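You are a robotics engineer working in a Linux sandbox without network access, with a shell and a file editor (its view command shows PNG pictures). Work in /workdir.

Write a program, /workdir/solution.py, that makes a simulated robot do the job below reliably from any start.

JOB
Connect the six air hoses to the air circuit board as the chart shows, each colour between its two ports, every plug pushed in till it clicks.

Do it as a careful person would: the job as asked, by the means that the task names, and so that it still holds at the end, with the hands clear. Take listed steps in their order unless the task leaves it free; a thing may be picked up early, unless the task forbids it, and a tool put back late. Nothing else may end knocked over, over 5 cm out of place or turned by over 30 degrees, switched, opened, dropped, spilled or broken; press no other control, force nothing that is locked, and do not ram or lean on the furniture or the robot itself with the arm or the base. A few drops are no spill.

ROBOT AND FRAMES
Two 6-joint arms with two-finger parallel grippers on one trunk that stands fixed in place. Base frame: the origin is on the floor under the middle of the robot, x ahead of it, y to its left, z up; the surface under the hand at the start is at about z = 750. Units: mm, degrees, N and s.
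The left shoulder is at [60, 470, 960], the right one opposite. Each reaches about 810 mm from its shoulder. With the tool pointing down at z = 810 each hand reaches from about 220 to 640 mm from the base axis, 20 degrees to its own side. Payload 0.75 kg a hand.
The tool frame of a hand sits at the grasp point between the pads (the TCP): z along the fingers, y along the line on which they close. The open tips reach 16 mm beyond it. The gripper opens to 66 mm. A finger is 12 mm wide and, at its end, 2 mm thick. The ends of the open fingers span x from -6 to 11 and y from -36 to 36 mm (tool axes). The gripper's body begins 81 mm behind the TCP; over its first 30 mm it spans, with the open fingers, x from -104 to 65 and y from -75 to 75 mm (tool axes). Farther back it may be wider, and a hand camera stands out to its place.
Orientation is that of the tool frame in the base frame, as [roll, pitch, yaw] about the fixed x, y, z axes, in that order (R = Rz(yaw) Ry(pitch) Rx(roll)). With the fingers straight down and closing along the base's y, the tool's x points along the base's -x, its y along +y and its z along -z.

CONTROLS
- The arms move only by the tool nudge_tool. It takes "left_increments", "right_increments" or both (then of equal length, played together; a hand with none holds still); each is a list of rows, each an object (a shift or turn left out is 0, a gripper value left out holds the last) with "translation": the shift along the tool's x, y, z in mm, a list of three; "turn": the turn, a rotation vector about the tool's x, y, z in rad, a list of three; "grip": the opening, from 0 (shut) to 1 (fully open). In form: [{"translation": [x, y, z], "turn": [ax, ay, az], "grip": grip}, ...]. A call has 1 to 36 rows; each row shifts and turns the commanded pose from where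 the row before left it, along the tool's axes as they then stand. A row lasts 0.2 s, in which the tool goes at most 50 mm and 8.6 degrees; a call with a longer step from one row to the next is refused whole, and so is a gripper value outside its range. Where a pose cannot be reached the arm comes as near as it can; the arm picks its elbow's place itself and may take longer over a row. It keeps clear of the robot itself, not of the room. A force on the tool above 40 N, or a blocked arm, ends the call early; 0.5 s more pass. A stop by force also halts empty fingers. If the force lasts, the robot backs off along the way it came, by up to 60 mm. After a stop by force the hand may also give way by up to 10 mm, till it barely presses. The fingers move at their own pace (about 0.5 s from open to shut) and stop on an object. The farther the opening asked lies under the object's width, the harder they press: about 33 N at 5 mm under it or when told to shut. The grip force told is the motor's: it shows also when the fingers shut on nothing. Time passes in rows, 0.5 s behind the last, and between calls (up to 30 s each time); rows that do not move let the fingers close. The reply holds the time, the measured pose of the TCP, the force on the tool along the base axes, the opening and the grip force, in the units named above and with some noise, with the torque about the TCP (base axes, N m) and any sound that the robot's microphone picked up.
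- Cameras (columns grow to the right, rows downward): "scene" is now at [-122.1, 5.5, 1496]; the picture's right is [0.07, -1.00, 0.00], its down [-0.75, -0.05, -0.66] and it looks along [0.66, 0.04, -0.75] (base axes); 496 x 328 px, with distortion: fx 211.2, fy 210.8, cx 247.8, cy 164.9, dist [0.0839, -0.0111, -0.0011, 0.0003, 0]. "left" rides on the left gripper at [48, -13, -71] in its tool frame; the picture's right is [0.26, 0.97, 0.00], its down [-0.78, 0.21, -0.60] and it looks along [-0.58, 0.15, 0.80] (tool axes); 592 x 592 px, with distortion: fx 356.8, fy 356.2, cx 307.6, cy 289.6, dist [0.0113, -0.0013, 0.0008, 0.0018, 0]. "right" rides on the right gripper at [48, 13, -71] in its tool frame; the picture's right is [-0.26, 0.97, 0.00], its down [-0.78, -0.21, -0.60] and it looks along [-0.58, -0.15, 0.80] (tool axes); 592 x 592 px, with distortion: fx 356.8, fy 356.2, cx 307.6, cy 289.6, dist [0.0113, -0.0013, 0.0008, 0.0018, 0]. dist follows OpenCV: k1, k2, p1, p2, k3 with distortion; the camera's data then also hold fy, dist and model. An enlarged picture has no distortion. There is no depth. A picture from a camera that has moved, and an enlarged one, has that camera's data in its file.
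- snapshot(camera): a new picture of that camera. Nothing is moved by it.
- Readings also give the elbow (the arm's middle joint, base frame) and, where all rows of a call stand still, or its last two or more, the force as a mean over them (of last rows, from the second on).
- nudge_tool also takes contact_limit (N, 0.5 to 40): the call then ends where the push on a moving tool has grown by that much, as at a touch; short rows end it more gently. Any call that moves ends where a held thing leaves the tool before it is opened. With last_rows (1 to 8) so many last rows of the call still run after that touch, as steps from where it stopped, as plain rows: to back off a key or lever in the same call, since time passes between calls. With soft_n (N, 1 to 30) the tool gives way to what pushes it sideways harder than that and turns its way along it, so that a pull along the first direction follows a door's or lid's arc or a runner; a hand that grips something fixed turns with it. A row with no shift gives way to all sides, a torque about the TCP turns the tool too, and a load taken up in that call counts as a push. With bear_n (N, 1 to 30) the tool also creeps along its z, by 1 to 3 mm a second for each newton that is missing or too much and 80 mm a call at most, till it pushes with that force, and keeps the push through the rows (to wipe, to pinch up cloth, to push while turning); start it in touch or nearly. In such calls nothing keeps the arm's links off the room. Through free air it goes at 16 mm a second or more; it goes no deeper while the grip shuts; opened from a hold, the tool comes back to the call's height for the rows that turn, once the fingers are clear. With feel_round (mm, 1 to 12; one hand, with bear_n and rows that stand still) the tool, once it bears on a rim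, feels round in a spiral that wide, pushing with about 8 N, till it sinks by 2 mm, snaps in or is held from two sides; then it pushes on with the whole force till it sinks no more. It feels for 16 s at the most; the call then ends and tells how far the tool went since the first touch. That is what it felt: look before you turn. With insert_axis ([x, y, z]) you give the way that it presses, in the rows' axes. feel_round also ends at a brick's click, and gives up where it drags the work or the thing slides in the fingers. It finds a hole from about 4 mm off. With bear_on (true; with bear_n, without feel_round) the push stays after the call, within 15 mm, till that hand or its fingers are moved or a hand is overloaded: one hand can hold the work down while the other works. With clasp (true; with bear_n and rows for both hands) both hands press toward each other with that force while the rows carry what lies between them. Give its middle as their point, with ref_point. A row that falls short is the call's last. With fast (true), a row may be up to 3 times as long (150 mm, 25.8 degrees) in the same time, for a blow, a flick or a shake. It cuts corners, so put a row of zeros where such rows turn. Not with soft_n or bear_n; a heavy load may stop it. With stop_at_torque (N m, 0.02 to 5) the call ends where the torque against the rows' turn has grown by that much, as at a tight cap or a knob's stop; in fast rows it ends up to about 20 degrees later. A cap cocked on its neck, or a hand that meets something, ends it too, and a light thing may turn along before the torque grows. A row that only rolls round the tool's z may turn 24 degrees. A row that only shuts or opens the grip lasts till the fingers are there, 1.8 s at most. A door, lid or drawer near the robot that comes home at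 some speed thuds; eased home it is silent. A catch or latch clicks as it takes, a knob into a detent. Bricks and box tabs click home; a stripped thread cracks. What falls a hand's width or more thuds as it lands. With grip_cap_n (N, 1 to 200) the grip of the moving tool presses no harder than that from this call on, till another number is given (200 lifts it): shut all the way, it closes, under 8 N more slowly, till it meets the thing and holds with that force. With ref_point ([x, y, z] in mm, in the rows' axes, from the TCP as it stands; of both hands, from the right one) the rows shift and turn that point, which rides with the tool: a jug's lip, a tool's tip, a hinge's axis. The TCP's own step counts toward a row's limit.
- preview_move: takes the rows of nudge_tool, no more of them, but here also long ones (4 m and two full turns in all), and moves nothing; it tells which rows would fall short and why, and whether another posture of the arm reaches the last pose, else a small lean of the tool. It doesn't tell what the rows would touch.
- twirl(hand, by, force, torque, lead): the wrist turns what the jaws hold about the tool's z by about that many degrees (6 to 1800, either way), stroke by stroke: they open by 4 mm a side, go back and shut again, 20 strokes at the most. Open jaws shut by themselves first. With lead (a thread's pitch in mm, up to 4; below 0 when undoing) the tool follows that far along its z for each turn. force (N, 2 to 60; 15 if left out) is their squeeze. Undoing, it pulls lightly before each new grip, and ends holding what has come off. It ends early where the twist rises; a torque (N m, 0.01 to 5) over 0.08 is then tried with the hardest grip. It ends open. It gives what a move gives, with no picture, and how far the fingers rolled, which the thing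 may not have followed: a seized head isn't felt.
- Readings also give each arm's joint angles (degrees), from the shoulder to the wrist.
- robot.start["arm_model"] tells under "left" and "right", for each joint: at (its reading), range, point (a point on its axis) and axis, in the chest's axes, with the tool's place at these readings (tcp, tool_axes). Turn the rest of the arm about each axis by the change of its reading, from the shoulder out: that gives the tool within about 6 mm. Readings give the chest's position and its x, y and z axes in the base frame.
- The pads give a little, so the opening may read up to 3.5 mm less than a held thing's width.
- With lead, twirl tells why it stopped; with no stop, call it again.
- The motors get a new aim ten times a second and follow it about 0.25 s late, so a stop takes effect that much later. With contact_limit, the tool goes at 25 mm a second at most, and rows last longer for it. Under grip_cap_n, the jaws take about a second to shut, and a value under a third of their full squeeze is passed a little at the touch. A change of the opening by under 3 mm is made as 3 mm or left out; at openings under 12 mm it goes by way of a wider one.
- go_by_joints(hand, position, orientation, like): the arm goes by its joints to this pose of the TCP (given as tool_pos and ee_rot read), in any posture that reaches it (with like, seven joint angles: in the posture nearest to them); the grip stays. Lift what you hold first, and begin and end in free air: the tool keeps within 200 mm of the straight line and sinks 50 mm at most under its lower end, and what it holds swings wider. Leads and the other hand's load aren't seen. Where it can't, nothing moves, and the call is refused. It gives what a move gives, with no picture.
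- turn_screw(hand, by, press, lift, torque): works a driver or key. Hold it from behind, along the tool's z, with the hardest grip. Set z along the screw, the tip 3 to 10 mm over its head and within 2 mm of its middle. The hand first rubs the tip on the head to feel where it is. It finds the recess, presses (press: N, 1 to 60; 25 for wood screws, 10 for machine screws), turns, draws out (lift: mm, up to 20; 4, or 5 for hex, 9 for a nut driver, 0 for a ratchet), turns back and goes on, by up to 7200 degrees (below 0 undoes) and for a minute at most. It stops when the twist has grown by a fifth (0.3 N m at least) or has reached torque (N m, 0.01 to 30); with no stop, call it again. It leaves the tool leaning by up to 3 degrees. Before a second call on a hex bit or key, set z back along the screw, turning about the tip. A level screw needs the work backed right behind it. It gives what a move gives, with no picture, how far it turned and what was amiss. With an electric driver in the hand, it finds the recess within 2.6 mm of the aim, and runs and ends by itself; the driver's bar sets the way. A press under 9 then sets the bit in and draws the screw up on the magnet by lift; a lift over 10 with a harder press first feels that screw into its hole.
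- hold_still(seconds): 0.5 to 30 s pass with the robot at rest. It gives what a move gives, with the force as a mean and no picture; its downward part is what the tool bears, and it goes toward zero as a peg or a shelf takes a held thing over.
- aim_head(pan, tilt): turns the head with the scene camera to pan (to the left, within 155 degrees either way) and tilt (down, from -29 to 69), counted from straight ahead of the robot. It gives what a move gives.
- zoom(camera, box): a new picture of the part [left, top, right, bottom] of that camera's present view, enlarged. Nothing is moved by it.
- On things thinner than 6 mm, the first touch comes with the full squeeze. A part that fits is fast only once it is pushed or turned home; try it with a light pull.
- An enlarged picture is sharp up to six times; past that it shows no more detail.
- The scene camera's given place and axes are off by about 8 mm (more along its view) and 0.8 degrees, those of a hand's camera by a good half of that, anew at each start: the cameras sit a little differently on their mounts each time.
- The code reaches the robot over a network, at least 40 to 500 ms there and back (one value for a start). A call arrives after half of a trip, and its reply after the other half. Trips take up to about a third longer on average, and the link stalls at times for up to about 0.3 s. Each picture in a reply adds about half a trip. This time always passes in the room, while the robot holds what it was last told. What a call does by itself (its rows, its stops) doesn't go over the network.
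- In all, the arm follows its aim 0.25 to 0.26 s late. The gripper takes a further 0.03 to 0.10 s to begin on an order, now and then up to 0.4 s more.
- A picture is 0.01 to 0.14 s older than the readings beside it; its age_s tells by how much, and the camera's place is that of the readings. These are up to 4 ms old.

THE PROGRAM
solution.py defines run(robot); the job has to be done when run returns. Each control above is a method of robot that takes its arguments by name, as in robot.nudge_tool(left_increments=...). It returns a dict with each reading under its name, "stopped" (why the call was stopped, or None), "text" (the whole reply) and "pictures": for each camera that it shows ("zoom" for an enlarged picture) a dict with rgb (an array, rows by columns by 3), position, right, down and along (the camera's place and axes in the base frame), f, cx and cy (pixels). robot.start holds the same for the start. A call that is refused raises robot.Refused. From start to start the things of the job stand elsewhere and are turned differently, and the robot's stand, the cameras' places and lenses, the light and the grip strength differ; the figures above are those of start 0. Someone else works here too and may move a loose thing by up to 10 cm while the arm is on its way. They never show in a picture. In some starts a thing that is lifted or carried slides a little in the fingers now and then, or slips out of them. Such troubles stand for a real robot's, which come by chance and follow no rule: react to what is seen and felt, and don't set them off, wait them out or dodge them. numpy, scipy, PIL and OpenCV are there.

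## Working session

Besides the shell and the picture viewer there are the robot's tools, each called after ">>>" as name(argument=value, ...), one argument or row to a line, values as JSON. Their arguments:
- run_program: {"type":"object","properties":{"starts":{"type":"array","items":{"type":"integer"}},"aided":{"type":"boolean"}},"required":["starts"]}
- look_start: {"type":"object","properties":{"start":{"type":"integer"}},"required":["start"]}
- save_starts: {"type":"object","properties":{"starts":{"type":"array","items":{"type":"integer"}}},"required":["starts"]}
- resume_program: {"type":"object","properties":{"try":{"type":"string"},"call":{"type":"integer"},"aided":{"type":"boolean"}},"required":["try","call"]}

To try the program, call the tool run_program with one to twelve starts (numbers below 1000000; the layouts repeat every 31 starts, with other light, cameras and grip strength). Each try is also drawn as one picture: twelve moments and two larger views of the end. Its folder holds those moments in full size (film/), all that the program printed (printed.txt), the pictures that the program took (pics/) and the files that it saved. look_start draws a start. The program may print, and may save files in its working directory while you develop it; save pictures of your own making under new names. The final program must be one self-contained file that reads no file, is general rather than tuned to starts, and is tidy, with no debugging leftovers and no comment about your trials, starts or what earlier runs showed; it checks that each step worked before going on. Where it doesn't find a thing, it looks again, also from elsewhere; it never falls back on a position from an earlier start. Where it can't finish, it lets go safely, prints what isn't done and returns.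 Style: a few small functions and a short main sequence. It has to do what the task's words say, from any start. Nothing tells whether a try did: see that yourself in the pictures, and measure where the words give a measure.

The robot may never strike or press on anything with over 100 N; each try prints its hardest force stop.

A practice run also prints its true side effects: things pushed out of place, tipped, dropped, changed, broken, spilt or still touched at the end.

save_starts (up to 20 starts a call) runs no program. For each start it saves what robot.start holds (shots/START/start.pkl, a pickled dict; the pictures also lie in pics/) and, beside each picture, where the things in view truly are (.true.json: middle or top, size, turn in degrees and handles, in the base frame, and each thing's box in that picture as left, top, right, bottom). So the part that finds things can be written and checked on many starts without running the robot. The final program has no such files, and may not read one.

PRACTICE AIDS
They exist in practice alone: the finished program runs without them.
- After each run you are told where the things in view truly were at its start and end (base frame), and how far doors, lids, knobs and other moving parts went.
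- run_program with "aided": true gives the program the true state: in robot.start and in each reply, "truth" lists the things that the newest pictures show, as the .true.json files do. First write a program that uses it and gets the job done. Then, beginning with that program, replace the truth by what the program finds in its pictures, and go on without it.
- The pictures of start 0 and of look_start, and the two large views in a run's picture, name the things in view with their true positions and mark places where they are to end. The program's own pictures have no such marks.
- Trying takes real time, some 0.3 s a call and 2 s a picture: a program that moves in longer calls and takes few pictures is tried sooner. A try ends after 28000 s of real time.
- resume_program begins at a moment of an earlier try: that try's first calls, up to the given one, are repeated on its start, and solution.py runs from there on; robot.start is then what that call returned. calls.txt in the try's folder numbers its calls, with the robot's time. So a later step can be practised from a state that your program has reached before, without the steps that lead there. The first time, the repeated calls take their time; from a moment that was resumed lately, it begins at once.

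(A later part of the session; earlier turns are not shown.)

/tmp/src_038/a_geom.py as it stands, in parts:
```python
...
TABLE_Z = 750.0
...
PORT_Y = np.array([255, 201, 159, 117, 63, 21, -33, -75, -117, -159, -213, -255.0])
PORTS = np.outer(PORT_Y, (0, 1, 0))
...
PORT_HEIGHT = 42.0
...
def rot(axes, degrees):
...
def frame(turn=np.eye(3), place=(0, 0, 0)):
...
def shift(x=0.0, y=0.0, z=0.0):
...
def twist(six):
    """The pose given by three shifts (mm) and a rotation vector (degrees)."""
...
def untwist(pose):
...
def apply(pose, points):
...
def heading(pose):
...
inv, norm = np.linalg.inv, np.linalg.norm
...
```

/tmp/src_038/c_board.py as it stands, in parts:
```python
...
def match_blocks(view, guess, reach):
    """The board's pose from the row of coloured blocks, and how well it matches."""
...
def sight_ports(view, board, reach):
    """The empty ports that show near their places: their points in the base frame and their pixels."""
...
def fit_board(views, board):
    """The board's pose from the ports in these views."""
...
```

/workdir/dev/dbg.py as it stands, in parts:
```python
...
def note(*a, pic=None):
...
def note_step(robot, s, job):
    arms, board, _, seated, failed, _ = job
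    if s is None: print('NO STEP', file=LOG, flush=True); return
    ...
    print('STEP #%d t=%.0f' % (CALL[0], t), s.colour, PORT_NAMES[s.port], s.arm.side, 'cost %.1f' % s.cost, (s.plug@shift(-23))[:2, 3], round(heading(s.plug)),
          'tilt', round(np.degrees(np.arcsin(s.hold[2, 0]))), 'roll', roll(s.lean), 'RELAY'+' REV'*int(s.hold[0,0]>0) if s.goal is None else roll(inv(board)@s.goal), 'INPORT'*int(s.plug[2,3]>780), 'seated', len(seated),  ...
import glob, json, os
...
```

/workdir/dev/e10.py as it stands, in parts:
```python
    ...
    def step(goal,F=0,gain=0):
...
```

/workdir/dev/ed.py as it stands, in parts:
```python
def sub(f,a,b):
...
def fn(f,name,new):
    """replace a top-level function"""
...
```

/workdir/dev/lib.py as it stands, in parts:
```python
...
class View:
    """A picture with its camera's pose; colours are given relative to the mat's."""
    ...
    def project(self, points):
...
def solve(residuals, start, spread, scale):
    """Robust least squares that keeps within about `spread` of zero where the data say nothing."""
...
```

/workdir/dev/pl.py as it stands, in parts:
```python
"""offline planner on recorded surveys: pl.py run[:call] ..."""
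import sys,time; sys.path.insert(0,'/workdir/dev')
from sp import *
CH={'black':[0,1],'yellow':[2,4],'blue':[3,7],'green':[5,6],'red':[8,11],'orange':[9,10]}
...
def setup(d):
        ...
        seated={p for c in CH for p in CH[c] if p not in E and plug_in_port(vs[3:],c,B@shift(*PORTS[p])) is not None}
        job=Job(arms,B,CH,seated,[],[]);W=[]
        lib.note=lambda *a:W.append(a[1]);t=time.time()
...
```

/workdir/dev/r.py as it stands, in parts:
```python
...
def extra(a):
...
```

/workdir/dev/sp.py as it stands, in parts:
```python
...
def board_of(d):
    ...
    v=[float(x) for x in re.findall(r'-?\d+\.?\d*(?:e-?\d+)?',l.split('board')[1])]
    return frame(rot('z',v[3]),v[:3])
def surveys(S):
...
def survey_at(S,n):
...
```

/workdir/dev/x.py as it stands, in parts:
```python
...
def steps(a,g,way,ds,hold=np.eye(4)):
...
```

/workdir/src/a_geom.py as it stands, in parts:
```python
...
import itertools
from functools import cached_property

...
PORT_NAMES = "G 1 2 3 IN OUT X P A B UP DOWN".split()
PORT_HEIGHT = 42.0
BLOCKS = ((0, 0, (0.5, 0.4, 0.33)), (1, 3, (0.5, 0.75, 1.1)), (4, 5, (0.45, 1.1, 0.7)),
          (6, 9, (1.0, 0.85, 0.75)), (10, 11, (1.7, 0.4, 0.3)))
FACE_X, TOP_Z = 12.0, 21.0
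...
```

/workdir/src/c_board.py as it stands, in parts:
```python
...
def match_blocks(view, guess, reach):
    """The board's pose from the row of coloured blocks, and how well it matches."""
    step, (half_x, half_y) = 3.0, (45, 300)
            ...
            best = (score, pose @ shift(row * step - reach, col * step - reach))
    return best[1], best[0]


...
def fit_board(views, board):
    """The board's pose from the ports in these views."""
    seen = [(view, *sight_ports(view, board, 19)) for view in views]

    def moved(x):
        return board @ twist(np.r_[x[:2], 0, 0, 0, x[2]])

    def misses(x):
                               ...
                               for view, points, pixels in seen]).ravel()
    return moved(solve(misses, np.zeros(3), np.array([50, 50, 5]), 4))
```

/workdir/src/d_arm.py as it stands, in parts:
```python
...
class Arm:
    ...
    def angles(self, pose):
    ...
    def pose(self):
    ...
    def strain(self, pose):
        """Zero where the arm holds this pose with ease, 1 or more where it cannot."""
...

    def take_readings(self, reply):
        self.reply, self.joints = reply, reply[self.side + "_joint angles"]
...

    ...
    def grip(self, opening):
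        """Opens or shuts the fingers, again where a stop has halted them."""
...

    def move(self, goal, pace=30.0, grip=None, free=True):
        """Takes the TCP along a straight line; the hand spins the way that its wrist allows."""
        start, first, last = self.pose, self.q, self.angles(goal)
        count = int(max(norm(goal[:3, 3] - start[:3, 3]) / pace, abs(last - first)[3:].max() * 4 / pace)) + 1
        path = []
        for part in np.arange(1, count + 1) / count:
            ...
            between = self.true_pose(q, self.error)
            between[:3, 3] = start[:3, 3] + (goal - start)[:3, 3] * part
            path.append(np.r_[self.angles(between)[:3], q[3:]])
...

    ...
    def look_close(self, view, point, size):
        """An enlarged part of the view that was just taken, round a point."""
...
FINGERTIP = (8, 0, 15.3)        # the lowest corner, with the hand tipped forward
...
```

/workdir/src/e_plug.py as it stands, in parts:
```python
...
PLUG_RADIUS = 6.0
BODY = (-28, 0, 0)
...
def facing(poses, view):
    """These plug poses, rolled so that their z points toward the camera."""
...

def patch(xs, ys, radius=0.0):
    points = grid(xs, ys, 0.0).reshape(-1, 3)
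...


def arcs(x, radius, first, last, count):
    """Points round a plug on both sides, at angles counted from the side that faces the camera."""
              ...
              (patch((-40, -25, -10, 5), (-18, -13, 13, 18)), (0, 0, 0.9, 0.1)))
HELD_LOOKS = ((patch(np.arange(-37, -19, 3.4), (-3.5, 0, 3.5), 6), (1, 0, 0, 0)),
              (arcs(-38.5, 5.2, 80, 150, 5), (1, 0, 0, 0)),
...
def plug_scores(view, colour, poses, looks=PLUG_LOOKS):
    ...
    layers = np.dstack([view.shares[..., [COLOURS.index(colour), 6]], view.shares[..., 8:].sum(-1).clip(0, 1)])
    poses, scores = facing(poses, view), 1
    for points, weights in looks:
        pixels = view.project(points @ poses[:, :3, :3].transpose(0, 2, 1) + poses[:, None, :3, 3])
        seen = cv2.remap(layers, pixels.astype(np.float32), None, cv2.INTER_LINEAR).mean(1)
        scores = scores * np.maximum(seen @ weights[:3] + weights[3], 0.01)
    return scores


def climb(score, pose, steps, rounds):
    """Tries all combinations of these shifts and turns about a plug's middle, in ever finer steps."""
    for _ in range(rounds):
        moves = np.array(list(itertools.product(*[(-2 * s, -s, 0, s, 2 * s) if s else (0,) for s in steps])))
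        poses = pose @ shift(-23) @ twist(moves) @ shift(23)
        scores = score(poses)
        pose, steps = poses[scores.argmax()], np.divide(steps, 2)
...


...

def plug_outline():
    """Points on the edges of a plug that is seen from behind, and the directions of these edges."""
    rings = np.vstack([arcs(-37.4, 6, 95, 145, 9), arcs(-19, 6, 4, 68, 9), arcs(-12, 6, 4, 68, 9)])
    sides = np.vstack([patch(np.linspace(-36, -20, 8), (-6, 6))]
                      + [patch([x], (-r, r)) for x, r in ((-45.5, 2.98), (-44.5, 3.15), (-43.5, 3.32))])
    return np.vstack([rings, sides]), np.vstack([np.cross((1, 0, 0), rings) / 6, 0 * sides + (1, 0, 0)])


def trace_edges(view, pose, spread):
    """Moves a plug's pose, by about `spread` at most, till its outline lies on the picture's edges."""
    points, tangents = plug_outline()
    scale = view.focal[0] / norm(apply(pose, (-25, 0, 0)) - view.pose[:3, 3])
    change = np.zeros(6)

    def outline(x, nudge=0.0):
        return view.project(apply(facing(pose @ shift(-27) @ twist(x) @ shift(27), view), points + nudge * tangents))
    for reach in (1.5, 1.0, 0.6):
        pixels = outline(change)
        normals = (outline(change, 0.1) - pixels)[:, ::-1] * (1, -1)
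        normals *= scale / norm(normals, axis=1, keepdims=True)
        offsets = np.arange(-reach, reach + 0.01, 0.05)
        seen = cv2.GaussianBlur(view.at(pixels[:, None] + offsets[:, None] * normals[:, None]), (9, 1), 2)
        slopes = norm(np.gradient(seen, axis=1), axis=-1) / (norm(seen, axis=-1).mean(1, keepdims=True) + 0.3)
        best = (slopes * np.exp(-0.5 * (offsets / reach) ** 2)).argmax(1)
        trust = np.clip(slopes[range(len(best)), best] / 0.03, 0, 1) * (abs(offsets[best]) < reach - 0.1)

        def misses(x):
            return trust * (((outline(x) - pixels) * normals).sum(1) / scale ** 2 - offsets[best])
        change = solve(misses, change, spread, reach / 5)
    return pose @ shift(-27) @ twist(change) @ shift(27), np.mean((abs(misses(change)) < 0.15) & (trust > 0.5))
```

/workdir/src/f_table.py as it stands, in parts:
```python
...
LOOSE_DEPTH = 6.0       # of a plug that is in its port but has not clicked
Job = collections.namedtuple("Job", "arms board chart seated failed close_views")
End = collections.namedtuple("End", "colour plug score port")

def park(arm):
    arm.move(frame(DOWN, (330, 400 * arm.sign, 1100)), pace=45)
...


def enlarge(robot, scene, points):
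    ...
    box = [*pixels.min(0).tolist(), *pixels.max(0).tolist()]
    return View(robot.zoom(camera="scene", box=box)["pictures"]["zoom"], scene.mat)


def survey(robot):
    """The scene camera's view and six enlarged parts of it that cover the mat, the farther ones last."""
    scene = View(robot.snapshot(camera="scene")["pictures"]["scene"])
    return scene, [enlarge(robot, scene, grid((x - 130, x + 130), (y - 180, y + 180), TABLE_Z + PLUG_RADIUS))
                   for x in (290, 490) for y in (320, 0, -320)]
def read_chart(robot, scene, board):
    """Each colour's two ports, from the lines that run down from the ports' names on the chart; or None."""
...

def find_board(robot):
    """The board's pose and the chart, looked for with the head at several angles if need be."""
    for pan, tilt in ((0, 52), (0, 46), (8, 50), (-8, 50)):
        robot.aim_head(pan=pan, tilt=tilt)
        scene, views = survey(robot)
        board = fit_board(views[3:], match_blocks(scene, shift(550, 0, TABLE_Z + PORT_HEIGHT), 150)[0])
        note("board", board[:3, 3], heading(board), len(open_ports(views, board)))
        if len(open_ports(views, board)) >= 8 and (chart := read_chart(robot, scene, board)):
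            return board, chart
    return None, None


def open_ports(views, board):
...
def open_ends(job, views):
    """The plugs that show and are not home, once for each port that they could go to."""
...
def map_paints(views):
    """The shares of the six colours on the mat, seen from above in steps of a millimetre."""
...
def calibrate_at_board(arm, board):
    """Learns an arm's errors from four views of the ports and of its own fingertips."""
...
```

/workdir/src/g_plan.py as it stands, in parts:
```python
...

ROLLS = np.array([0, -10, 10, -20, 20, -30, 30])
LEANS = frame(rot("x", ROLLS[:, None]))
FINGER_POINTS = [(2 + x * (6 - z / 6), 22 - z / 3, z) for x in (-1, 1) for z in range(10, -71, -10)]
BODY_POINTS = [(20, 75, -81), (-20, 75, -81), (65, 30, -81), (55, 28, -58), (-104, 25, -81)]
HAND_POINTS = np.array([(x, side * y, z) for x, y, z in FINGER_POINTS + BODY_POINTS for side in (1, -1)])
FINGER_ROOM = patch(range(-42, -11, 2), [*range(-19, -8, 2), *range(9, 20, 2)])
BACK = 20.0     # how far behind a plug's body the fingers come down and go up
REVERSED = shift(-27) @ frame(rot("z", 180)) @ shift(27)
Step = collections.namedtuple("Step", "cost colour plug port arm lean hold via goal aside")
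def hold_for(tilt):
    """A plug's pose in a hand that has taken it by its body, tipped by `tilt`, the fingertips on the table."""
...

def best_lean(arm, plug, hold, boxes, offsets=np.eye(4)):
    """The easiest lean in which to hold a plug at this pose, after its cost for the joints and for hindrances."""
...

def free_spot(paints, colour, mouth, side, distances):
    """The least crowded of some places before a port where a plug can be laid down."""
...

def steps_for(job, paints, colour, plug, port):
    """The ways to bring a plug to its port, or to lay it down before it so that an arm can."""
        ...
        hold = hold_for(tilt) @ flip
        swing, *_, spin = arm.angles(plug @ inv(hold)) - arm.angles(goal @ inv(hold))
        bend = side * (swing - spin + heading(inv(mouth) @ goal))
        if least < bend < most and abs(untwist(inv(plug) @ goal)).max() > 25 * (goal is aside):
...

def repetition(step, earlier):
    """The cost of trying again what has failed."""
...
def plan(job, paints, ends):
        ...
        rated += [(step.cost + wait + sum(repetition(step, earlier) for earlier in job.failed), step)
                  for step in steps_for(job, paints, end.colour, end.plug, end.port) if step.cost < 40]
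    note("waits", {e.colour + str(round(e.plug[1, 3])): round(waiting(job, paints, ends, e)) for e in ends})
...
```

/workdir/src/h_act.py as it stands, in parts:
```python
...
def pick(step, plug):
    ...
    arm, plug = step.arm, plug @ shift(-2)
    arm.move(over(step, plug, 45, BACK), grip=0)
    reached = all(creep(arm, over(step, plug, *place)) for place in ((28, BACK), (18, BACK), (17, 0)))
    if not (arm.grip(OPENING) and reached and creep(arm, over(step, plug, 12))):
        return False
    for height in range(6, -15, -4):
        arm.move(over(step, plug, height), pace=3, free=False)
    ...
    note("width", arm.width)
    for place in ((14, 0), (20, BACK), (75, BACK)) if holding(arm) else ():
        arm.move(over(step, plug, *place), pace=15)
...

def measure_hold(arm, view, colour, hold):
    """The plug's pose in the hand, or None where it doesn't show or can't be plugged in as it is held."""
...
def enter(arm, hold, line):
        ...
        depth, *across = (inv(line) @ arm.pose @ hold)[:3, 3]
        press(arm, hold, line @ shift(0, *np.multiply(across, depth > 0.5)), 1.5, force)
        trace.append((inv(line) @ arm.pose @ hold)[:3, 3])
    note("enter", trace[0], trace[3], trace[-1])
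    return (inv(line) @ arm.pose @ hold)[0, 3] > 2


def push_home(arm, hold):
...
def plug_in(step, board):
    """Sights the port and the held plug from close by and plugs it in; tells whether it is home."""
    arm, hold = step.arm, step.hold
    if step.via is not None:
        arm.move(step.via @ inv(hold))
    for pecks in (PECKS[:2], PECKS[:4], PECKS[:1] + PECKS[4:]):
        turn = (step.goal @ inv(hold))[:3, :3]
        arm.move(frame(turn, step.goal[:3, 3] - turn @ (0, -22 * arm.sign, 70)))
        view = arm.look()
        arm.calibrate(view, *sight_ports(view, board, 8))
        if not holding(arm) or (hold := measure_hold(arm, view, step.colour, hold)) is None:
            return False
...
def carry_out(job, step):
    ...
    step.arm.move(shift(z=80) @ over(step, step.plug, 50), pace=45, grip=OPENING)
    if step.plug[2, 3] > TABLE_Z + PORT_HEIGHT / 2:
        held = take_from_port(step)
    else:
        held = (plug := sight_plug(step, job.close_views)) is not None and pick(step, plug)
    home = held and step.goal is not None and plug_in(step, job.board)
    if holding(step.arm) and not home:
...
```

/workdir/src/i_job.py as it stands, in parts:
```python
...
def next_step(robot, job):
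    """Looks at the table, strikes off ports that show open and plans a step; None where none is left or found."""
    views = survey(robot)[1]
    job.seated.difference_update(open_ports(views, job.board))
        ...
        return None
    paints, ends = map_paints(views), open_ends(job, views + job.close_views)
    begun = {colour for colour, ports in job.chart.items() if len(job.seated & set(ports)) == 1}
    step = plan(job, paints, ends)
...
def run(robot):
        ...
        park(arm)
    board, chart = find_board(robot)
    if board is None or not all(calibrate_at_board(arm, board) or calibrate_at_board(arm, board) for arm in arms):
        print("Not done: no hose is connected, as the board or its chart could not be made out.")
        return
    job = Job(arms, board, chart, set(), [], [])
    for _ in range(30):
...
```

View /workdir/v/m.png

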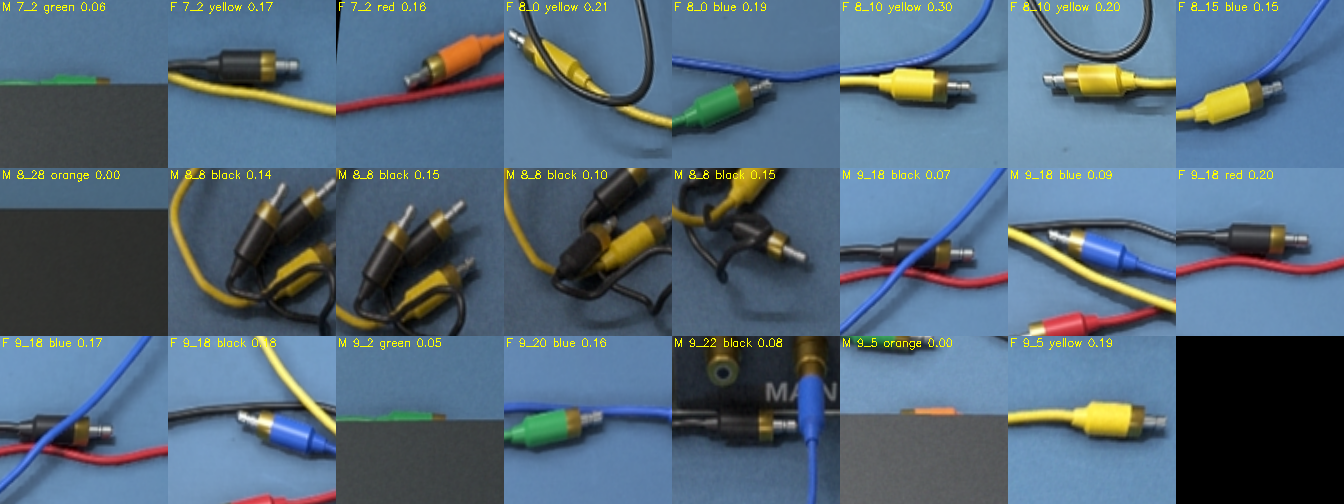

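```bash
cd /workdir && rm -rf /tmp/src_039 && cp -r src /tmp/src_039 && cd dev && cat > /tmp/e1.py <<'E'
import sys; sys.path.insert(0,'/workdir/dev')
from ed import *
# board height
sub('c_board.py','''    """The board's pose from the ports in these views."""
    seen = [(view, *sight_ports(view, board, 19)) for view in views]

    def moved(x):
        return board @ twist(np.r_[x[:2], 0, 0, 0, x[2]])
''','''    """The board's pose, height included, from the ports in these views."""
    seen = [(view, *sight_ports(view, board, 20)) for view in views]

    def moved(x):
        return board @ twist(np.r_[x[:3], 0, 0, x[3]])
''')
sub('c_board.py','np.zeros(3), np.array([50, 50, 5]), 4))','np.zeros(4), np.array([50, 50, 50, 5]), 4))')
sub('f_table.py','''def survey(robot):
    """The scene camera's view and six enlarged parts of it that cover the mat, the farther ones last."""
    scene = View(robot.snapshot(camera="scene")["pictures"]["scene"])
''','''def survey(robot, rise=0.0):
    """The scene camera's view and six enlarged parts of it that cover the mat, the farther ones last."""
    scene = View(robot.snapshot(camera="scene")["pictures"]["scene"])
    scene.pose[2, 3] += rise
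''')
sub('f_table.py','''    return View(robot.zoom(camera="scene", box=box)["pictures"]["zoom"], scene.mat)
''','''    view = View(robot.zoom(camera="scene", box=box)["pictures"]["zoom"], scene.mat)
    view.pose[:3, 3] = scene.pose[:3, 3]
    return view
''')
fn('f_table.py','find_board','''
def find_board(robot):
    """The board's pose, the chart, and how much higher the scene camera is than told; or None."""
    for pan, tilt in ((0, 52), (0, 46), (8, 50), (-8, 50)):
        robot.aim_head(pan=pan, tilt=tilt)
        scene, views = survey(robot)
        board = fit_board(views[3:], fit_board(views[3:], match_blocks(scene, shift(550, 0, PORT_Z), 150)))
        note("board", board[:3, 3], heading(board), len(open_ports(views, board)))
        if len(open_ports(views, board)) >= 8 and (chart := read_chart(robot, scene, board)):
            rise = PORT_Z - board[2, 3]
            return shift(z=rise) @ board, chart, rise
''')
sub('f_table.py','"arms board chart seated failed close_views"','"arms board chart rise seated failed close_views"')
sub('a_geom.py','PORT_HEIGHT = 42.0\n','PORT_HEIGHT = 42.0\nPORT_Z = TABLE_Z + PORT_HEIGHT\n')
sub('c_board.py','''row of coloured blocks, and how well it matches."""''','''row of coloured blocks."""''')
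sub('c_board.py','return best[1], best[0]','return best[1]')
# held plug
fn('e_plug.py','plug_outline','''
def plug_outline():
    """Points on the edges of a plug that is seen from behind, and the directions of these edges."""
    rings = np.vstack([arcs(x, radius, 6, last, count) for x, radius, last, count in (
        (-45.5, 2.9, 110, 6), (-39.7, 3.9, 90, 5), (-37.6, 6, 145, 12), (-18.5, 5.8, 66, 9), (-11.6, 5.7, 66, 7),
        (-0.7, 2.6, 70, 3))])
    sides = np.vstack([patch(range(-36, -20, 3), (-6, 6)), patch([-44.5], (-3.1, 3.1)), patch([-43], (-3.35, 3.35))])
    along_rings = np.cross((1, 0, 0), rings) / norm(rings[:, 1:], axis=1, keepdims=True)
    return np.vstack([rings, sides]), np.vstack([along_rings, 0 * sides + (1, 0, 0)])


def edge_maps(view):
    """How clearly an edge runs near each pixel, for each of twelve directions."""
    down, right = np.gradient(cv2.GaussianBlur(np.log(view.rgb + 0.1), (0, 0), 2), axis=(0, 1))
    slopes = np.float32([norm(down * np.cos(a) - right * np.sin(a), axis=-1) for a in np.arange(12) * np.pi / 12])
    clear = ((slopes - 2 * np.roll(slopes, 6, axis=0)) / 0.015).clip(0, 1)
    return np.array([cv2.blur(cv2.dilate(layer, np.ones((5, 5))), (7, 7)) for layer in clear])


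def edge_scores(view, edges, poses):
    """How much of a plug's outline lies on edges, for each of these poses."""
    points, tangents = plug_outline()
    pixels, ahead = (pixels_on(view, poses, these) for these in (points, points + tangents))
    run, rise = np.moveaxis(ahead - pixels, -1, 0)
    cols, rows = np.moveaxis(np.int32(pixels).clip(0, min(edges.shape[1:]) - 1), -1, 0)
    return edges[np.int32(np.round(np.arctan2(rise, run) * 12 / np.pi)) % 12, rows, cols].mean(1)
''')
sub('e_plug.py','''def patch(''','''def pixels_on(view, poses, points):
    """Where these points show, on a plug at each of the poses."""
    poses = facing(poses, view)
    return view.project(points @ poses[:, :3, :3].transpose(0, 2, 1) + poses[:, None, :3, 3]).astype(np.float32)


def patch(''')
sub('e_plug.py','''    poses, scores = facing(poses, view), 1
    for points, weights in looks:
        pixels = view.project(points @ poses[:, :3, :3].transpose(0, 2, 1) + poses[:, None, :3, 3])
        seen = cv2.remap(layers, pixels.astype(np.float32), None, cv2.INTER_LINEAR).mean(1)
''','''    scores = 1
    for points, weights in looks:
        seen = cv2.remap(layers, pixels_on(view, poses, points), None, cv2.INTER_LINEAR).mean(1)
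''')
sub('e_plug.py','''def climb(score, pose, steps, rounds):
    """Tries all combinations of these shifts and turns about a plug's middle, in ever finer steps."""
    for _ in range(rounds):
        moves = np.array(list(itertools.product(*[(-2 * s, -s, 0, s, 2 * s) if s else (0,) for s in steps])))
        poses = pose @ shift(-23) @ twist(moves) @ shift(23)
''','''def varied(pose, *ranges):
    """A plug's pose under all combinations of these three shifts and three turns about its body."""
    return pose @ shift(-27) @ twist(np.array(list(itertools.product(*ranges)), float)) @ shift(27)


def climb(score, pose, steps, rounds):
    """Tries poses round this one, in ever finer steps."""
    for _ in range(rounds):
        poses = varied(pose, *[(-2 * s, -s, 0, s, 2 * s) if s else (0,) for s in steps])
''')
sub('e_plug.py','def trace_edges(view, pose, spread):\n    """Moves a plug\'s pose, by about `spread` at most, till its outline lies on the picture\'s edges."""',
 'def trace_edges(view, pose):\n    """Moves a plug\'s pose till its outline lies on the picture\'s edges; also gives the share that does."""')
sub('e_plug.py','change = solve(misses, change, spread, reach / 5)','change = solve(misses, change, np.array([5, 2, 5, 1, 10, 5]), reach / 5)')
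sub('e_plug.py','HELD_LOOKS =','PORT_LOOKS =')
sub('f_table.py','HELD_LOOKS','PORT_LOOKS')
fn('h_act.py','measure_hold','''
def measure_hold(arm, view, hold):
    """The plug's pose in the hand, or None where it doesn't show or can't be plugged in as it is held."""
    close = arm.look_close(view, apply(arm.pose @ hold, (-27, 0, 0)), 190)
    close.pose = inv(arm.pose) @ close.pose
    score, rough = partial(edge_scores, close, edge_maps(close)), []
    for across in (-1.2, 0, 1.2):
        poses = varied(hold, range(-16, 15), [across], np.arange(-7, 7.1, 0.7), [0], range(-24, 25, 3), [0])
        rough += [climb(score, pose, (0.6, 0.4, 0.4, 0, 1.5, 1), 2) for pose in poses[score(poses).argsort()[-2:]]]
    found, agreement = trace_edges(close, max(rough, key=lambda fit: fit[1])[0])
    note("held", untwist(inv(hold) @ found)[[0, 1, 2, 4, 5]], round(max(s for _, s in rough), 2), round(agreement, 2), pic=(close, found))
    firm = apply(inv(found), FINGERTIP)[2] < -3 and inv(found)[0, 3] < -21.5
    return found if agreement > 0.48 and firm else None
''')
sub('h_act.py','measure_hold(arm, view, step.colour, hold)','measure_hold(arm, view, hold)')
sub('a_geom.py','import cached_property','import cached_property, partial')
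# path with a corner
sub('d_arm.py','''    def move(self, goal, pace=30.0, grip=None, free=True):
        """Takes the TCP along a straight line; the hand spins the way that its wrist allows."""
        start, first, last = self.pose, self.q, self.angles(goal)
        count = int(max(norm(goal[:3, 3] - start[:3, 3]) / pace, abs(last - first)[3:].max() * 4 / pace)) + 1
''','''    def move(self, goal, pace=30.0, grip=None, free=True, via=()):
        """Takes the TCP along straight lines; the hand spins the way that its wrist allows."""
        first, last = self.q, self.angles(goal)
        corners = np.array([self.pose[:3, 3], *via, goal[:3, 3]])
        gone = np.r_[0, norm(np.diff(corners, axis=0), axis=1).cumsum()]
        count = int(max(gone[-1], abs(last - first)[3:].max() * 4) / pace) + 1
''')
sub('d_arm.py','''start[:3, 3] + (goal - start)[:3, 3] * part''','''[np.interp(part * gone[-1], gone, axis) for axis in corners.T]''')
sub('h_act.py','''    arm, hold = step.arm, step.hold
    if step.via is not None:
        arm.move(step.via @ inv(hold))
    for pecks in (PECKS[:2], PECKS[:4], PECKS[:1] + PECKS[4:]):
        turn = (step.goal @ inv(hold))[:3, :3]
        arm.move(frame(turn, step.goal[:3, 3] - turn @ (0, -22 * arm.sign, 70)))
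''','''    arm, hold = step.arm, step.hold
    for via, pecks in ((step.via, PECKS[:2]), ((), PECKS[:4]), ((), PECKS[:1] + PECKS[4:])):
        turn = (step.goal @ inv(hold))[:3, :3]
        arm.move(frame(turn, step.goal[:3, 3] - turn @ (0, -22 * arm.sign, 70)), pace=25, via=via)
''')
# pick
sub('h_act.py','''    arm.move(over(step, plug, 45, BACK), grip=0)
    reached = all(creep(arm, over(step, plug, *place)) for place in ((28, BACK), (18, BACK), (17, 0)))
    if not (arm.grip(OPENING) and reached and creep(arm, over(step, plug, 12))):
        return False
''','''    arm.move(over(step, plug, 45), grip=0)
    reached = all(creep(arm, over(step, plug, height)) for height in (35, 28))
    opened = arm.grip(OPENING + 0.006 * abs(heading(step.lean)))
    if not (reached and opened and all(creep(arm, over(step, plug, height)) for height in (20, 12))):
        return False
''')
sub('h_act.py','''    for place in ((14, 0), (20, BACK), (75, BACK)) if holding(arm) else ():''','''    for place in ((14, 0), (22, 20), (75, 20)) if holding(arm) else ():      # backward, from under other hoses''')
sub('h_act.py','''        trace.append((inv(line) @ arm.pose @ hold)[:3, 3])
    note("enter", trace[0], trace[3], trace[-1])
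    return (inv(line) @ arm.pose @ hold)[0, 3] > 2
''','''        trace.append((inv(line) @ arm.pose @ hold)[:3, 3])
    note("enter", trace[0], trace[min(3, len(trace) - 1)], trace[-1])
    depth, *across = (inv(line) @ arm.pose @ hold)[:3, 3]
    return arm.clicked or depth > 2 and norm(across) < 4.5
''')
sub('h_act.py','''        press(arm, hold, line @ shift(0, *np.multiply(across, depth > 0.5)), 1.5, force)
''','''        if depth > 8:
            break
        press(arm, hold, line @ shift(0, *np.multiply(across, depth > 0.5)), 1.5, force)
''')
# plan
sub('g_plan.py','''ROLLS = np.array([0, -10, 10, -20, 20, -30, 30])
LEANS = frame(rot("x", ROLLS[:, None]))
''','''ROLLS = (0, -10, 10, -20, 20, -30, 30)
SKEWS = (0, -28, 28)        # closing fingers turn a plug that lies on the mat by this much
''')
sub('g_plan.py','''BACK = 20.0     # how far behind a plug's body the fingers come down and go up
''','')
fn('g_plan.py','best_lean','''
def best_lean(arm, plug, hold, boxes, skews=(0,)):
    """The easiest lean in which to hold a plug at this pose, after its cost for the joints and for hindrances."""
    turns = np.array(list(itertools.product(ROLLS, skews)))
    leans = shift(-27) @ frame(rot("xz", turns)) @ shift(27)
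    hands = plug @ leans @ inv(hold)
    points = HAND_POINTS @ hands[:, :3, :3].swapaxes(-1, -2) + hands[:, None, :3, 3]
    depths = np.max([(half - abs(apply(inv(pose), points))).min(-1).max(1) for pose, half in boxes], axis=0)
    costs = 10 * arm.strain(hands) + (depths.clip(0) / 5) ** 2 + ((turns / (16, 12)) ** 2).sum(1)
    return costs.min(), leans[costs.argmin()]
''')
fn('g_plan.py','free_spot','''
def free_spot(job, paints, arm, end, side, distances):
    """The best of some places before its port where this arm can lay a plug down."""
    spots = [job.board @ frame(rot("z", 75 * side), (-distance, PORT_Y[end.port] + y * side, PLUG_RADIUS - PORT_HEIGHT))
             for distance in distances for y in (20, -15, 55)]
    return min(spots, key=lambda spot: int(crowding(paints, end.colour, spot) + 10 * arm.strain(spot @ inv(hold_for(25)))))
''')
fn('g_plan.py','steps_for','''
def steps_for(job, paints, end, arm):
    """This arm's ways to bring a plug to its port, or to lay it down before it so that an arm can."""
    colour, plug, _, port = end
    other = sum(job.chart[colour]) - port
    side, mouth = np.sign(PORT_Y[port] - PORT_Y[other]), job.board @ shift(*PORTS[port])
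    first, (x, y, _) = other not in job.seated, apply(inv(job.board) @ plug, BODY)
    aside = free_spot(job, paints, arm, end, side, (195, 170, 220) if first else (175, 150))
    # A first end goes sideways before it goes forward, so that the other end keeps clear of the loops.
    via = [apply(mouth, (np.clip(x, -220, -100), 30 * side, 35))] if first else []
    # How far the plug is to turn, give or take half a turn; any other turn would put a twist in the hose.
    usual = 0 if first else 110 if side * (y - PORT_Y[other]) > 0 else 190
    ways = ((mouth, np.eye(4), 0), (aside, np.eye(4), 8), (aside, REVERSED, 9))
    for tilt, (goal, flip, cost) in itertools.product((15, 25, 35), ways):
        if goal is aside and abs(untwist(inv(plug) @ goal)).max() < 25:
            continue
        hold = hold_for(tilt) @ flip
        swing, *_, spin = arm.angles(plug @ inv(hold)) - arm.angles(goal @ inv(hold))
        boxes = obstacles(job, arm, plug @ inv(hold))
        at_plug, lean = best_lean(arm, plug, hold, boxes, SKEWS if on_mat(plug) else (0,))
        at_goal, goal_lean = best_lean(arm, goal, hold, boxes)
        swing, *_, spin = arm.angles(plug @ lean @ inv(hold)) - arm.angles(goal @ inv(hold))
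        bend = side * (swing - spin + heading(inv(mouth) @ goal))
        cost += at_plug + at_goal + abs(tilt - 25) / 20 + crowding(paints, colour, plug) + 25 * (abs(bend - usual) > 195)
        if first:
            later, _ = best_lean(job.arms[int(side < 0)], job.board @ shift(*PORTS[other]), hold_for(25), boxes)
            cost += min(later, 4) + 5 * (bend < -30)
        if goal is mouth:
            yield Step(cost, colour, plug, port, arm, lean, hold, via, mouth @ goal_lean, aside)
        else:
            yield Step(cost, colour, plug, port, arm, lean, hold, [], None, aside @ goal_lean)
'''.replace('''        swing, *_, spin = arm.angles(plug @ inv(hold)) - arm.angles(goal @ inv(hold))\n''',''))
sub('g_plan.py','''                  for step in steps_for(job, paints, end.colour, end.plug, end.port) if step.cost < 40]''','''                  for arm in job.arms for step in steps_for(job, paints, end, arm) if step.cost < 40]''')
fn('g_plan.py','repetition','''
def same_plug(one, other):
    return one.colour == other.colour and norm((one.plug - other.plug)[:3, 3]) < 20


def repetition(step, earlier):
    """The cost of trying again what has failed."""
    alike = (step.arm is earlier.arm) * (1 + np.allclose(step.hold, earlier.hold))
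    return same_plug(step, earlier) * (3 + alike + 3 * (step.goal is None and earlier.goal is None))
''')
sub('f_table.py','''def park(arm):''','''def on_mat(plug):
    return plug[2, 3] < TABLE_Z + PORT_HEIGHT / 2


def park(arm):''')
sub('h_act.py','''    if step.plug[2, 3] > TABLE_Z + PORT_HEIGHT / 2:
        held = take_from_port(step)
    else:
        held = (plug := sight_plug(step, job.close_views)) is not None and pick(step, plug)
''','''    if on_mat(step.plug):
        held = (plug := sight_plug(step, job.close_views)) is not None and pick(step, plug)
    else:
        held = take_from_port(step)
''')
sub('i_job.py','survey(robot)[1]','survey(robot, job.rise)[1]')
sub('i_job.py','''    paints, ends = map_paints(views), open_ends(job, views + job.close_views)
''','''    paints = map_paints(views)
    ends = [end for end in open_ends(job, views + job.close_views)
            if end.score > 0.22 or not any(same_plug(end, earlier) for earlier in job.failed)]
''')
sub('i_job.py','''    board, chart = find_board(robot)
    if board is None or not all(calibrate_at_board(arm, board) or calibrate_at_board(arm, board) for arm in arms):
''','''    found = find_board(robot)
    if not (found and all(calibrate_at_board(arm, found[0]) or calibrate_at_board(arm, found[0]) for arm in arms)):
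''')
sub('i_job.py','Job(arms, board, chart, set(), [], [])','Job(arms, *found, set(), [], [])')
sub('/workdir/dev/dbg.py','arms, board, _, seated, failed, _ = job','arms, board, _, _, seated, failed, _ = job')
sub('/workdir/dev/dbg.py',"'roll', roll(s.lean),","'roll', roll(s.lean), 'SKEW'*int(abs(heading(s.lean))>5),")
sub('/workdir/dev/pl.py','Job(arms,B,CH,seated,[],[])','Job(arms,B,CH,0,seated,[],[])')
sub('/workdir/dev/pl.py',"roll(s.lean),","roll(s.lean),round(heading(s.lean)),")
sub('/workdir/dev/sp.py','''    return frame(rot('z',v[3]),v[:3])''','''    return frame(rot('z',v[3]),v[:3])  # in the uncorrected scene frame''')
E
python3 /tmp/e1.py && cd /workdir && dev/mk.sh dev/dbg.py && python3 dev/pl.py 039_start22:930 039_start2:1025 039_start2:1059 039_start22:834 039_start26:766 039_start8:584 039_start2:179 039_start26:40 039_start18:40 039_start8:40 | cut -c1-260
```

```text
039_start22 915 2.9s 11 ('black', 'G', 'left', 10.2, array([339.1, 206.1, 756. ]), -61, -10, 0, 'RELAY REV') {'black186': 0}
039_start2 1019 2.7s 10 ('green', 'X', 'right', 10.6, array([ 290.5, -164.1,  756. ]), -156, 0, 0, 'RELAY REV') {'green-173': 0}
039_start2 1053 2.6s 10 ('green', 'X', 'right', 10.9, array([ 300.9, -178.8,  756. ]), -136, 10, 0, 'RELAY REV') {'green-195': 0}
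039_start22 828 3.3s 10 ('orange', 'UP', 'right', 10.6, array([ 267.5, -164.7,  756. ]), -159, 0, 0, 'RELAY REV') {'black186': 0, 'orange-173': 0}
039_start26 760 1.0s 11 ('green', 'X', 'right', 9.9, array([316.8, -74.3, 756. ]), -164, 0, 0, 'RELAY REV') {'green-81': 0}
039_start8 578 2.3s 8 ('red', 'DOWN', 'right', 1.6, array([ 329. , -177.2,  756. ]), -55, 0, 0, 0) {'red-196': 32, 'red136': 32, 'orange-170': 32, 'orange-80': 32}
039_start2 173 6.7s 1 ('yellow', '2', 'left', 4.9, array([488.6, 161.4, 756. ]), 80, -10, 0, 0) {'black-48': 35, 'yellow-144': 24, 'yellow184': 3, 'blue-240': 36, 'blue118': 12, 'green143': 40, 'red-280': 47, 'red76': 47, 'orange-145': 31, 'orange-435': 31}
039_start26 34 7.7s 0 ('yellow', '2', 'left', 4.9, array([512.4, 210.6, 756. ]), 92, -10, 0, 0) {'black229': 53, 'black-38': 53, 'yellow-89': 14, 'yellow234': 14, 'blue-239': 34, 'blue162': 37, 'green328': 40, 'green45': 40, 'red-267': 55, 'red74': 55, 'orange
039_start18 34 7.8s 0 ('yellow', '2', 'left', 1.8, array([419.1, 116.4, 756. ]), 87, 0, 0, 0) {'black-116': 40, 'black173': 40, 'yellow-190': 21, 'yellow139': 21, 'blue-259': 21, 'blue152': 21, 'green262': 32, 'green-19': 32, 'red-267': 40, 'red89': 40, 'red-1
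039_start8 34 8.6s 0 ('black', '1', 'left', 4.5, array([515.2, 126.4, 756. ]), -90, 10, 0, 0) {'black103': 16, 'black392': 19, 'yellow-95': 46, 'yellow234': 49, 'blue-277': 27, 'blue118': 24, 'green190': 27, 'green439': 27, 'red-198': 55, 'red150': 55, 'orange
```

```bash
cd /workdir && cat > dev/t1.py <<'E'
import sys,os; sys.path.insert(0,'/workdir/dev')
from pl import *
for d,k in (('039_start2',1059),('039_start2',1025),('039_start26',766)):
    S,B,arms=setup(d); n=max(x for x in surveys(S) if x<=k); sc,vs=survey_at(S,n)
    seated=set(range(12))-{6}; job=Job(arms,B,CH,0,seated,[],[])
    for e in open_ends(job,vs):
        for arm in arms:
            for s in steps_for(job,map_paints(vs),e,arm):
                if s.cost<45: print(d,arm.side,round(s.cost,1),'relay' if s.goal is None else 'direct',round(s.hold[0,0],2),Rotation.from_matrix(s.lean[:3,:3]).as_euler('xyz',degrees=True),arm.angles(s.plug@s.lean@inv(s.hold)))
print(S[0][2]['arm_model']['right']['range'])
E
python3 dev/t1.py
```

```text
039_start2 left 17.9 relay -0.97 [30.  0.  0.] [-70.2  70.7  43.8  -6.6  33.   74.7]
039_start2 left 43.8 direct -0.91 [30.  0.  0.] [-66.7  70.2  47.  -30.6  30.9  98.6]
039_start2 left 12.6 relay -0.91 [30.  0.  0.] [-66.7  70.2  47.  -30.6  30.9  98.6]
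039_start2 left 44.6 direct -0.82 [30.  0.  0.] [-63.2  71.7  47.  -51.8  35.1 119.6]
039_start2 left 13.5 relay -0.82 [30.  0.  0.] [-63.2  71.7  47.  -51.8  35.1 119.6]
039_start2 right 28.1 direct -0.97 [20.  0.  0.] [  61.8   49.1   86.3  -16.6   66.8 -152.3]
039_start2 right 36.1 relay -0.97 [20.  0.  0.] [  61.8   49.1   86.3  -16.6   66.8 -152.3]
039_start2 right 10.9 relay 0.97 [10.  0.  0.] [ 61.8  34.7 113.6 -37.7  24.8  47.1]
039_start2 right 28.3 direct -0.91 [20.  0.  0.] [  60.1   54.9   76.9  -12.4   78.9 -155.9]
039_start2 right 36.3 relay -0.91 [20.  0.  0.] [  60.1   54.9   76.9  -12.4   78.9 -155.9]
039_start2 right 12.5 relay 0.91 [10.  0.  0.] [ 63.5  33.4 121.  -78.   18.1  88.3]
039_start2 right 29.4 direct -0.82 [20.  0.  0.] [  58.4   61.4   67.1   -9.1   91.1 -158.1]
039_start2 right 37.4 relay -0.82 [20.  0.  0.] [  58.4   61.4   67.1   -9.1   91.1 -158.1]
039_start2 right 41.9 relay 0.82 [10.  0.  0.] [  65.3   34.4  127.4 -123.1   24.3  134.8]
039_start2 left 17.4 relay -0.97 [30.  0.  0.] [-66.8  69.4  46.4 -26.6  37.5 110.7]
039_start2 left 44.4 direct -0.91 [30.  0.  0.] [-63.2  72.3  42.6 -41.1  44.8 124.2]
039_start2 left 13.3 relay -0.91 [30.  0.  0.] [-63.2  72.3  42.6 -41.1  44.8 124.2]
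039_start2 left 16.8 relay -0.82 [20.  0. 28.] [-64.2  69.4  49.1 -43.2  36.9  99.8]
039_start2 right 26.8 direct -0.97 [10.  0.  0.] [  56.7   47.9   86.2   -2.    64.4 -147.7]
039_start2 right 34.8 relay -0.97 [10.  0.  0.] [  56.7   47.9   86.2   -2.    64.4 -147.7]
039_start2 right 10.6 relay 0.97 [0. 0. 0.] [ 61.3  34.6 112.6 -26.1  23.   57.1]
039_start2 right 26.4 direct -0.91 [10.  0.  0.] [  54.2   53.4   77.8    2.6   75.8 -151.6]
039_start2 right 34.4 relay -0.91 [10.  0.  0.] [  54.2   53.4   77.8    2.6   75.8 -151.6]
039_start2 right 15.8 relay 0.91 [0. 0. 0.] [ 65.2  33.9 118.6 -66.3  18.6 100. ]
039_start2 right 27.1 direct -0.82 [10.  0.  0.] [  52.1   59.6   69.1    6.3   87.3 -153.8]
039_start2 right 35.1 relay -0.82 [10.  0.  0.] [  52.1   59.6   69.1    6.3   87.3 -153.8]
039_start2 right 21.3 relay 0.82 [-30.   0.  28.] [  39.2   39.1  126.9  116.3   37.6 -119. ]
039_start26 left 43.7 direct -0.97 [20.  0.  0.] [-58.5  65.5  52.4 -26.9  48.  121.7]
039_start26 left 14.2 relay -0.97 [20.  0.  0.] [-58.5  65.5  52.4 -26.9  48.  121.7]
039_start26 left 22.3 direct -0.91 [20.  0.  0.] [-55.1  69.8  45.9 -36.2  57.5 129.2]
039_start26 left 10.8 relay -0.91 [20.  0.  0.] [-55.1  69.8  45.9 -36.2  57.5 129.2]
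039_start26 left 15.1 direct -0.82 [30.  0.  0.] [-51.2  71.4  48.9 -52.8  58.7 148.5]
039_start26 left 13.3 relay -0.82 [30.  0.  0.] [-51.2  71.4  48.9 -52.8  58.7 148.5]
039_start26 right 26.8 direct -0.97 [0. 0. 0.] [  52.5   56.9   66.5   10.7   68.1 -146.9]
039_start26 right 34.4 relay -0.97 [0. 0. 0.] [  52.5   56.9   66.5   10.7   68.1 -146.9]
039_start26 right 10.4 relay 0.97 [0. 0. 0.] [ 61.   45.1  90.5 -17.4  34.3  60.3]
039_start26 right 25.9 direct -0.91 [0. 0. 0.] [  50.3   63.4   55.9   15.1   81.1 -149.2]
039_start26 right 33.9 relay -0.91 [0. 0. 0.] [  50.3   63.4   55.9   15.1   81.1 -149.2]
039_start26 right 9.9 relay 0.91 [0. 0. 0.] [ 64.5  43.7  96.7 -39.9  28.   83.9]
039_start26 right 27.1 direct -0.82 [0. 0. 0.] [  48.4   71.4   43.3   19.3   94.8 -149.7]
039_start26 right 35.5 relay -0.82 [0. 0. 0.] [  48.4   71.4   43.3   19.3   94.8 -149.7]
039_start26 right 10.4 relay 0.82 [0. 0. 0.] [ 68.1  44.  101.6 -67.6  28.2 113.4]
[[-175.0, 175.0], [-104.0, 70.0], [0.0, 0.0], [2.0, 178.0], [-175.0, 175.0], [-105.0, 126.0], [-175.0, 175.0]]
```

```bash
cd /workdir/dev && cat > /tmp/e1.py <<'E'
import sys; sys.path.insert(0,'/workdir/dev')
from ed import *
fn('g_plan.py','best_lean','''
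def best_lean(arm, plug, hold, boxes, skews=(0,), extra=lambda hands: 0):
    """The easiest lean in which to hold a plug at this pose, after its cost for the joints and for hindrances."""
    turns = np.array(list(itertools.product(ROLLS, skews)))
    leans = shift(-27) @ frame(rot("xz", turns)) @ shift(27)
    hands = plug @ leans @ inv(hold)
    points = HAND_POINTS @ hands[:, :3, :3].swapaxes(-1, -2) + hands[:, None, :3, 3]
    depths = np.max([(half - abs(apply(inv(pose), points))).min(-1).max(1) for pose, half in boxes], axis=0)
    costs = 10 * arm.strain(hands) + (depths.clip(0) / 5) ** 2 + ((turns / (16, 13)) ** 2).sum(1) + extra(hands)
    return costs.min(), leans[costs.argmin()]
''')
sub('g_plan.py','''        at_plug, lean = best_lean(arm, plug, hold, boxes, SKEWS if on_mat(plug) else (0,))
        at_goal, goal_lean = best_lean(arm, goal, hold, boxes)
        swing, *_, spin = arm.angles(plug @ lean @ inv(hold)) - arm.angles(goal @ inv(hold))
        bend = side * (swing - spin + heading(inv(mouth) @ goal))
        cost += at_plug + at_goal + abs(tilt - 25) / 20 + crowding(paints, colour, plug) + 25 * (abs(bend - usual) > 195)
''','''        straight = arm.spin(goal @ inv(hold)) - heading(inv(mouth) @ goal)

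        def twisting(hands):
            bend = side * (arm.spin(hands) - straight)
            return 25 * (abs(bend - usual) > 190) + 5 * first * (bend < -30)
        at_plug, lean = best_lean(arm, plug, hold, boxes, SKEWS if on_mat(plug) else (0,), twisting)
        at_goal, goal_lean = best_lean(arm, goal, hold, boxes)
        cost += at_plug + at_goal + abs(tilt - 25) / 20 + crowding(paints, colour, plug)
''')
sub('g_plan.py','''            cost += min(later, 4) + 5 * (bend < -30)
''','''            cost += min(later, 4)
''')
sub('d_arm.py','''    def take_readings(''','''    def spin(self, pose):
        """About how far the hand is turned round the vertical, counted on past half a turn."""
        q = self.angles(pose).T
        return q[0] - q[5] - q[3] * np.cos(np.radians(q[4]))

    def take_readings(''')
E
python3 /tmp/e1.py && cd /workdir && dev/mk.sh dev/dbg.py && python3 dev/pl.py 039_start22:930 039_start2:1025 039_start2:1059 039_start22:834 039_start26:766 039_start18:917 039_start22:781 | cut -c1-160; python3 dev/t1.py | sort -k1,1 -k3,3n | awk '$3<16'
```

```text
039_start22 915 3.0s 11 ('black', 'G', 'left', 10.2, array([339.1, 206.1, 756. ]), -61, -10, 0, 'RELAY REV') {'black186': 0}
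039_start2 1019 2.9s 10 ('green', 'X', 'right', 6.0, array([ 290.5, -164.1,  756. ]), -156, -30, 0, 0) {'green-173': 0}
039_start2 1053 2.7s 10 ('green', 'X', 'right', 4.8, array([ 300.9, -178.8,  756. ]), -136, -30, 0, 0) {'green-195': 0}
039_start22 828 3.6s 10 ('orange', 'UP', 'right', 5.5, array([ 267.5, -164.7,  756. ]), -159, -30, 0, 0) {'black186': 0, 'orange-173': 0}
039_start26 760 1.0s 11 ('green', 'X', 'right', 9.9, array([316.8, -74.3, 756. ]), -164, 0, 0, 'RELAY REV') {'green-81': 0}
039_start18 911 1.0s 11 ('green', 'X', 'left', 7.9, array([266.6, -86.9, 756. ]), -172, 20, 0, -30) {'green-90': 0}
039_start22 775 3.5s 9 ('black', 'G', 'left', 10.4, array([338.9, 206. , 756. ]), -60, -10, 0, 'RELAY REV') {'black186': 0, 'orange9': 32}
039_start2 right 4.8 direct -0.91 [-30.   0.   0.] [ 40.   54.3  81.9  24.3  75.8 153.9]
039_start2 right 5.0 direct -0.97 [-30.   0.   0.] [ 38.9  48.6  91.5  29.2  63.7 149.4]
039_start2 right 6.0 direct -0.82 [-30.   0.   0.] [ 41.3  60.7  71.9  20.8  87.9 156.8]
039_start2 right 6.0 direct -0.97 [-30.   0.   0.] [ 39.2  44.6 100.4  40.8  52.7 157.3]
039_start2 right 7.3 direct -0.91 [-30.   0.   0.] [ 38.7  50.1  91.3  35.3  65.2 161.8]
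039_start2 right 9.5 direct -0.82 [-30.   0.   0.] [ 38.8  56.3  81.6  31.9  77.6 164.9]
039_start2 right 10.6 relay 0.97 [0. 0. 0.] [ 61.3  34.6 112.6 -26.1  23.   57.1]
039_start2 right 10.9 relay 0.97 [10.  0.  0.] [ 61.8  34.7 113.6 -37.7  24.8  47.1]
039_start2 right 12.5 relay 0.91 [10.  0.  0.] [ 63.5  33.4 121.  -78.   18.1  88.3]
039_start2 left 12.6 relay -0.91 [30.  0.  0.] [-66.7  70.2  47.  -30.6  30.9  98.6]
039_start2 right 12.8 relay -0.91 [-30.   0.   0.] [ 40.   54.3  81.9  24.3  75.8 153.9]
039_start2 right 13.0 relay -0.97 [-30.   0.   0.] [ 38.9  48.6  91.5  29.2  63.7 149.4]
039_start2 left 13.3 relay -0.91 [30.  0.  0.] [-63.2  72.3  42.6 -41.1  44.8 124.2]
039_start2 left 13.5 relay -0.82 [30.  0.  0.] [-63.2  71.7  47.  -51.8  35.1 119.6]
039_start2 right 14.0 relay -0.82 [-30.   0.   0.] [ 41.3  60.7  71.9  20.8  87.9 156.8]
039_start2 right 14.0 relay -0.97 [-30.   0.   0.] [ 39.2  44.6 100.4  40.8  52.7 157.3]
039_start2 right 15.3 relay -0.91 [-30.   0.   0.] [ 38.7  50.1  91.3  35.3  65.2 161.8]
039_start2 right 15.8 relay 0.91 [0. 0. 0.] [ 65.2  33.9 118.6 -66.3  18.6 100. ]
039_start26 right 9.9 relay 0.91 [0. 0. 0.] [ 64.5  43.7  96.7 -39.9  28.   83.9]
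039_start26 right 10.4 relay 0.82 [0. 0. 0.] [ 68.1  44.  101.6 -67.6  28.2 113.4]
039_start26 right 10.4 relay 0.97 [0. 0. 0.] [ 61.   45.1  90.5 -17.4  34.3  60.3]
039_start26 left 10.8 relay -0.91 [20.  0.  0.] [-55.1  69.8  45.9 -36.2  57.5 129.2]
039_start26 left 13.3 relay -0.82 [30.  0.  0.] [-51.2  71.4  48.9 -52.8  58.7 148.5]
039_start26 right 13.4 direct -0.97 [-30.   0.  28.] [ 43.8  60.1  66.3  31.4  72.4 162.8]
039_start26 left 14.2 relay -0.97 [20.  0.  0.] [-58.5  65.5  52.4 -26.9  48.  121.7]
039_start26 right 14.8 direct -0.91 [-30.   0.  28.] [ 44.4  67.7  52.6  28.4  87.1 166.7]
039_start26 left 15.1 direct -0.82 [30.  0.  0.] [-51.2  71.4  48.9 -52.8  58.7 148.5]
```

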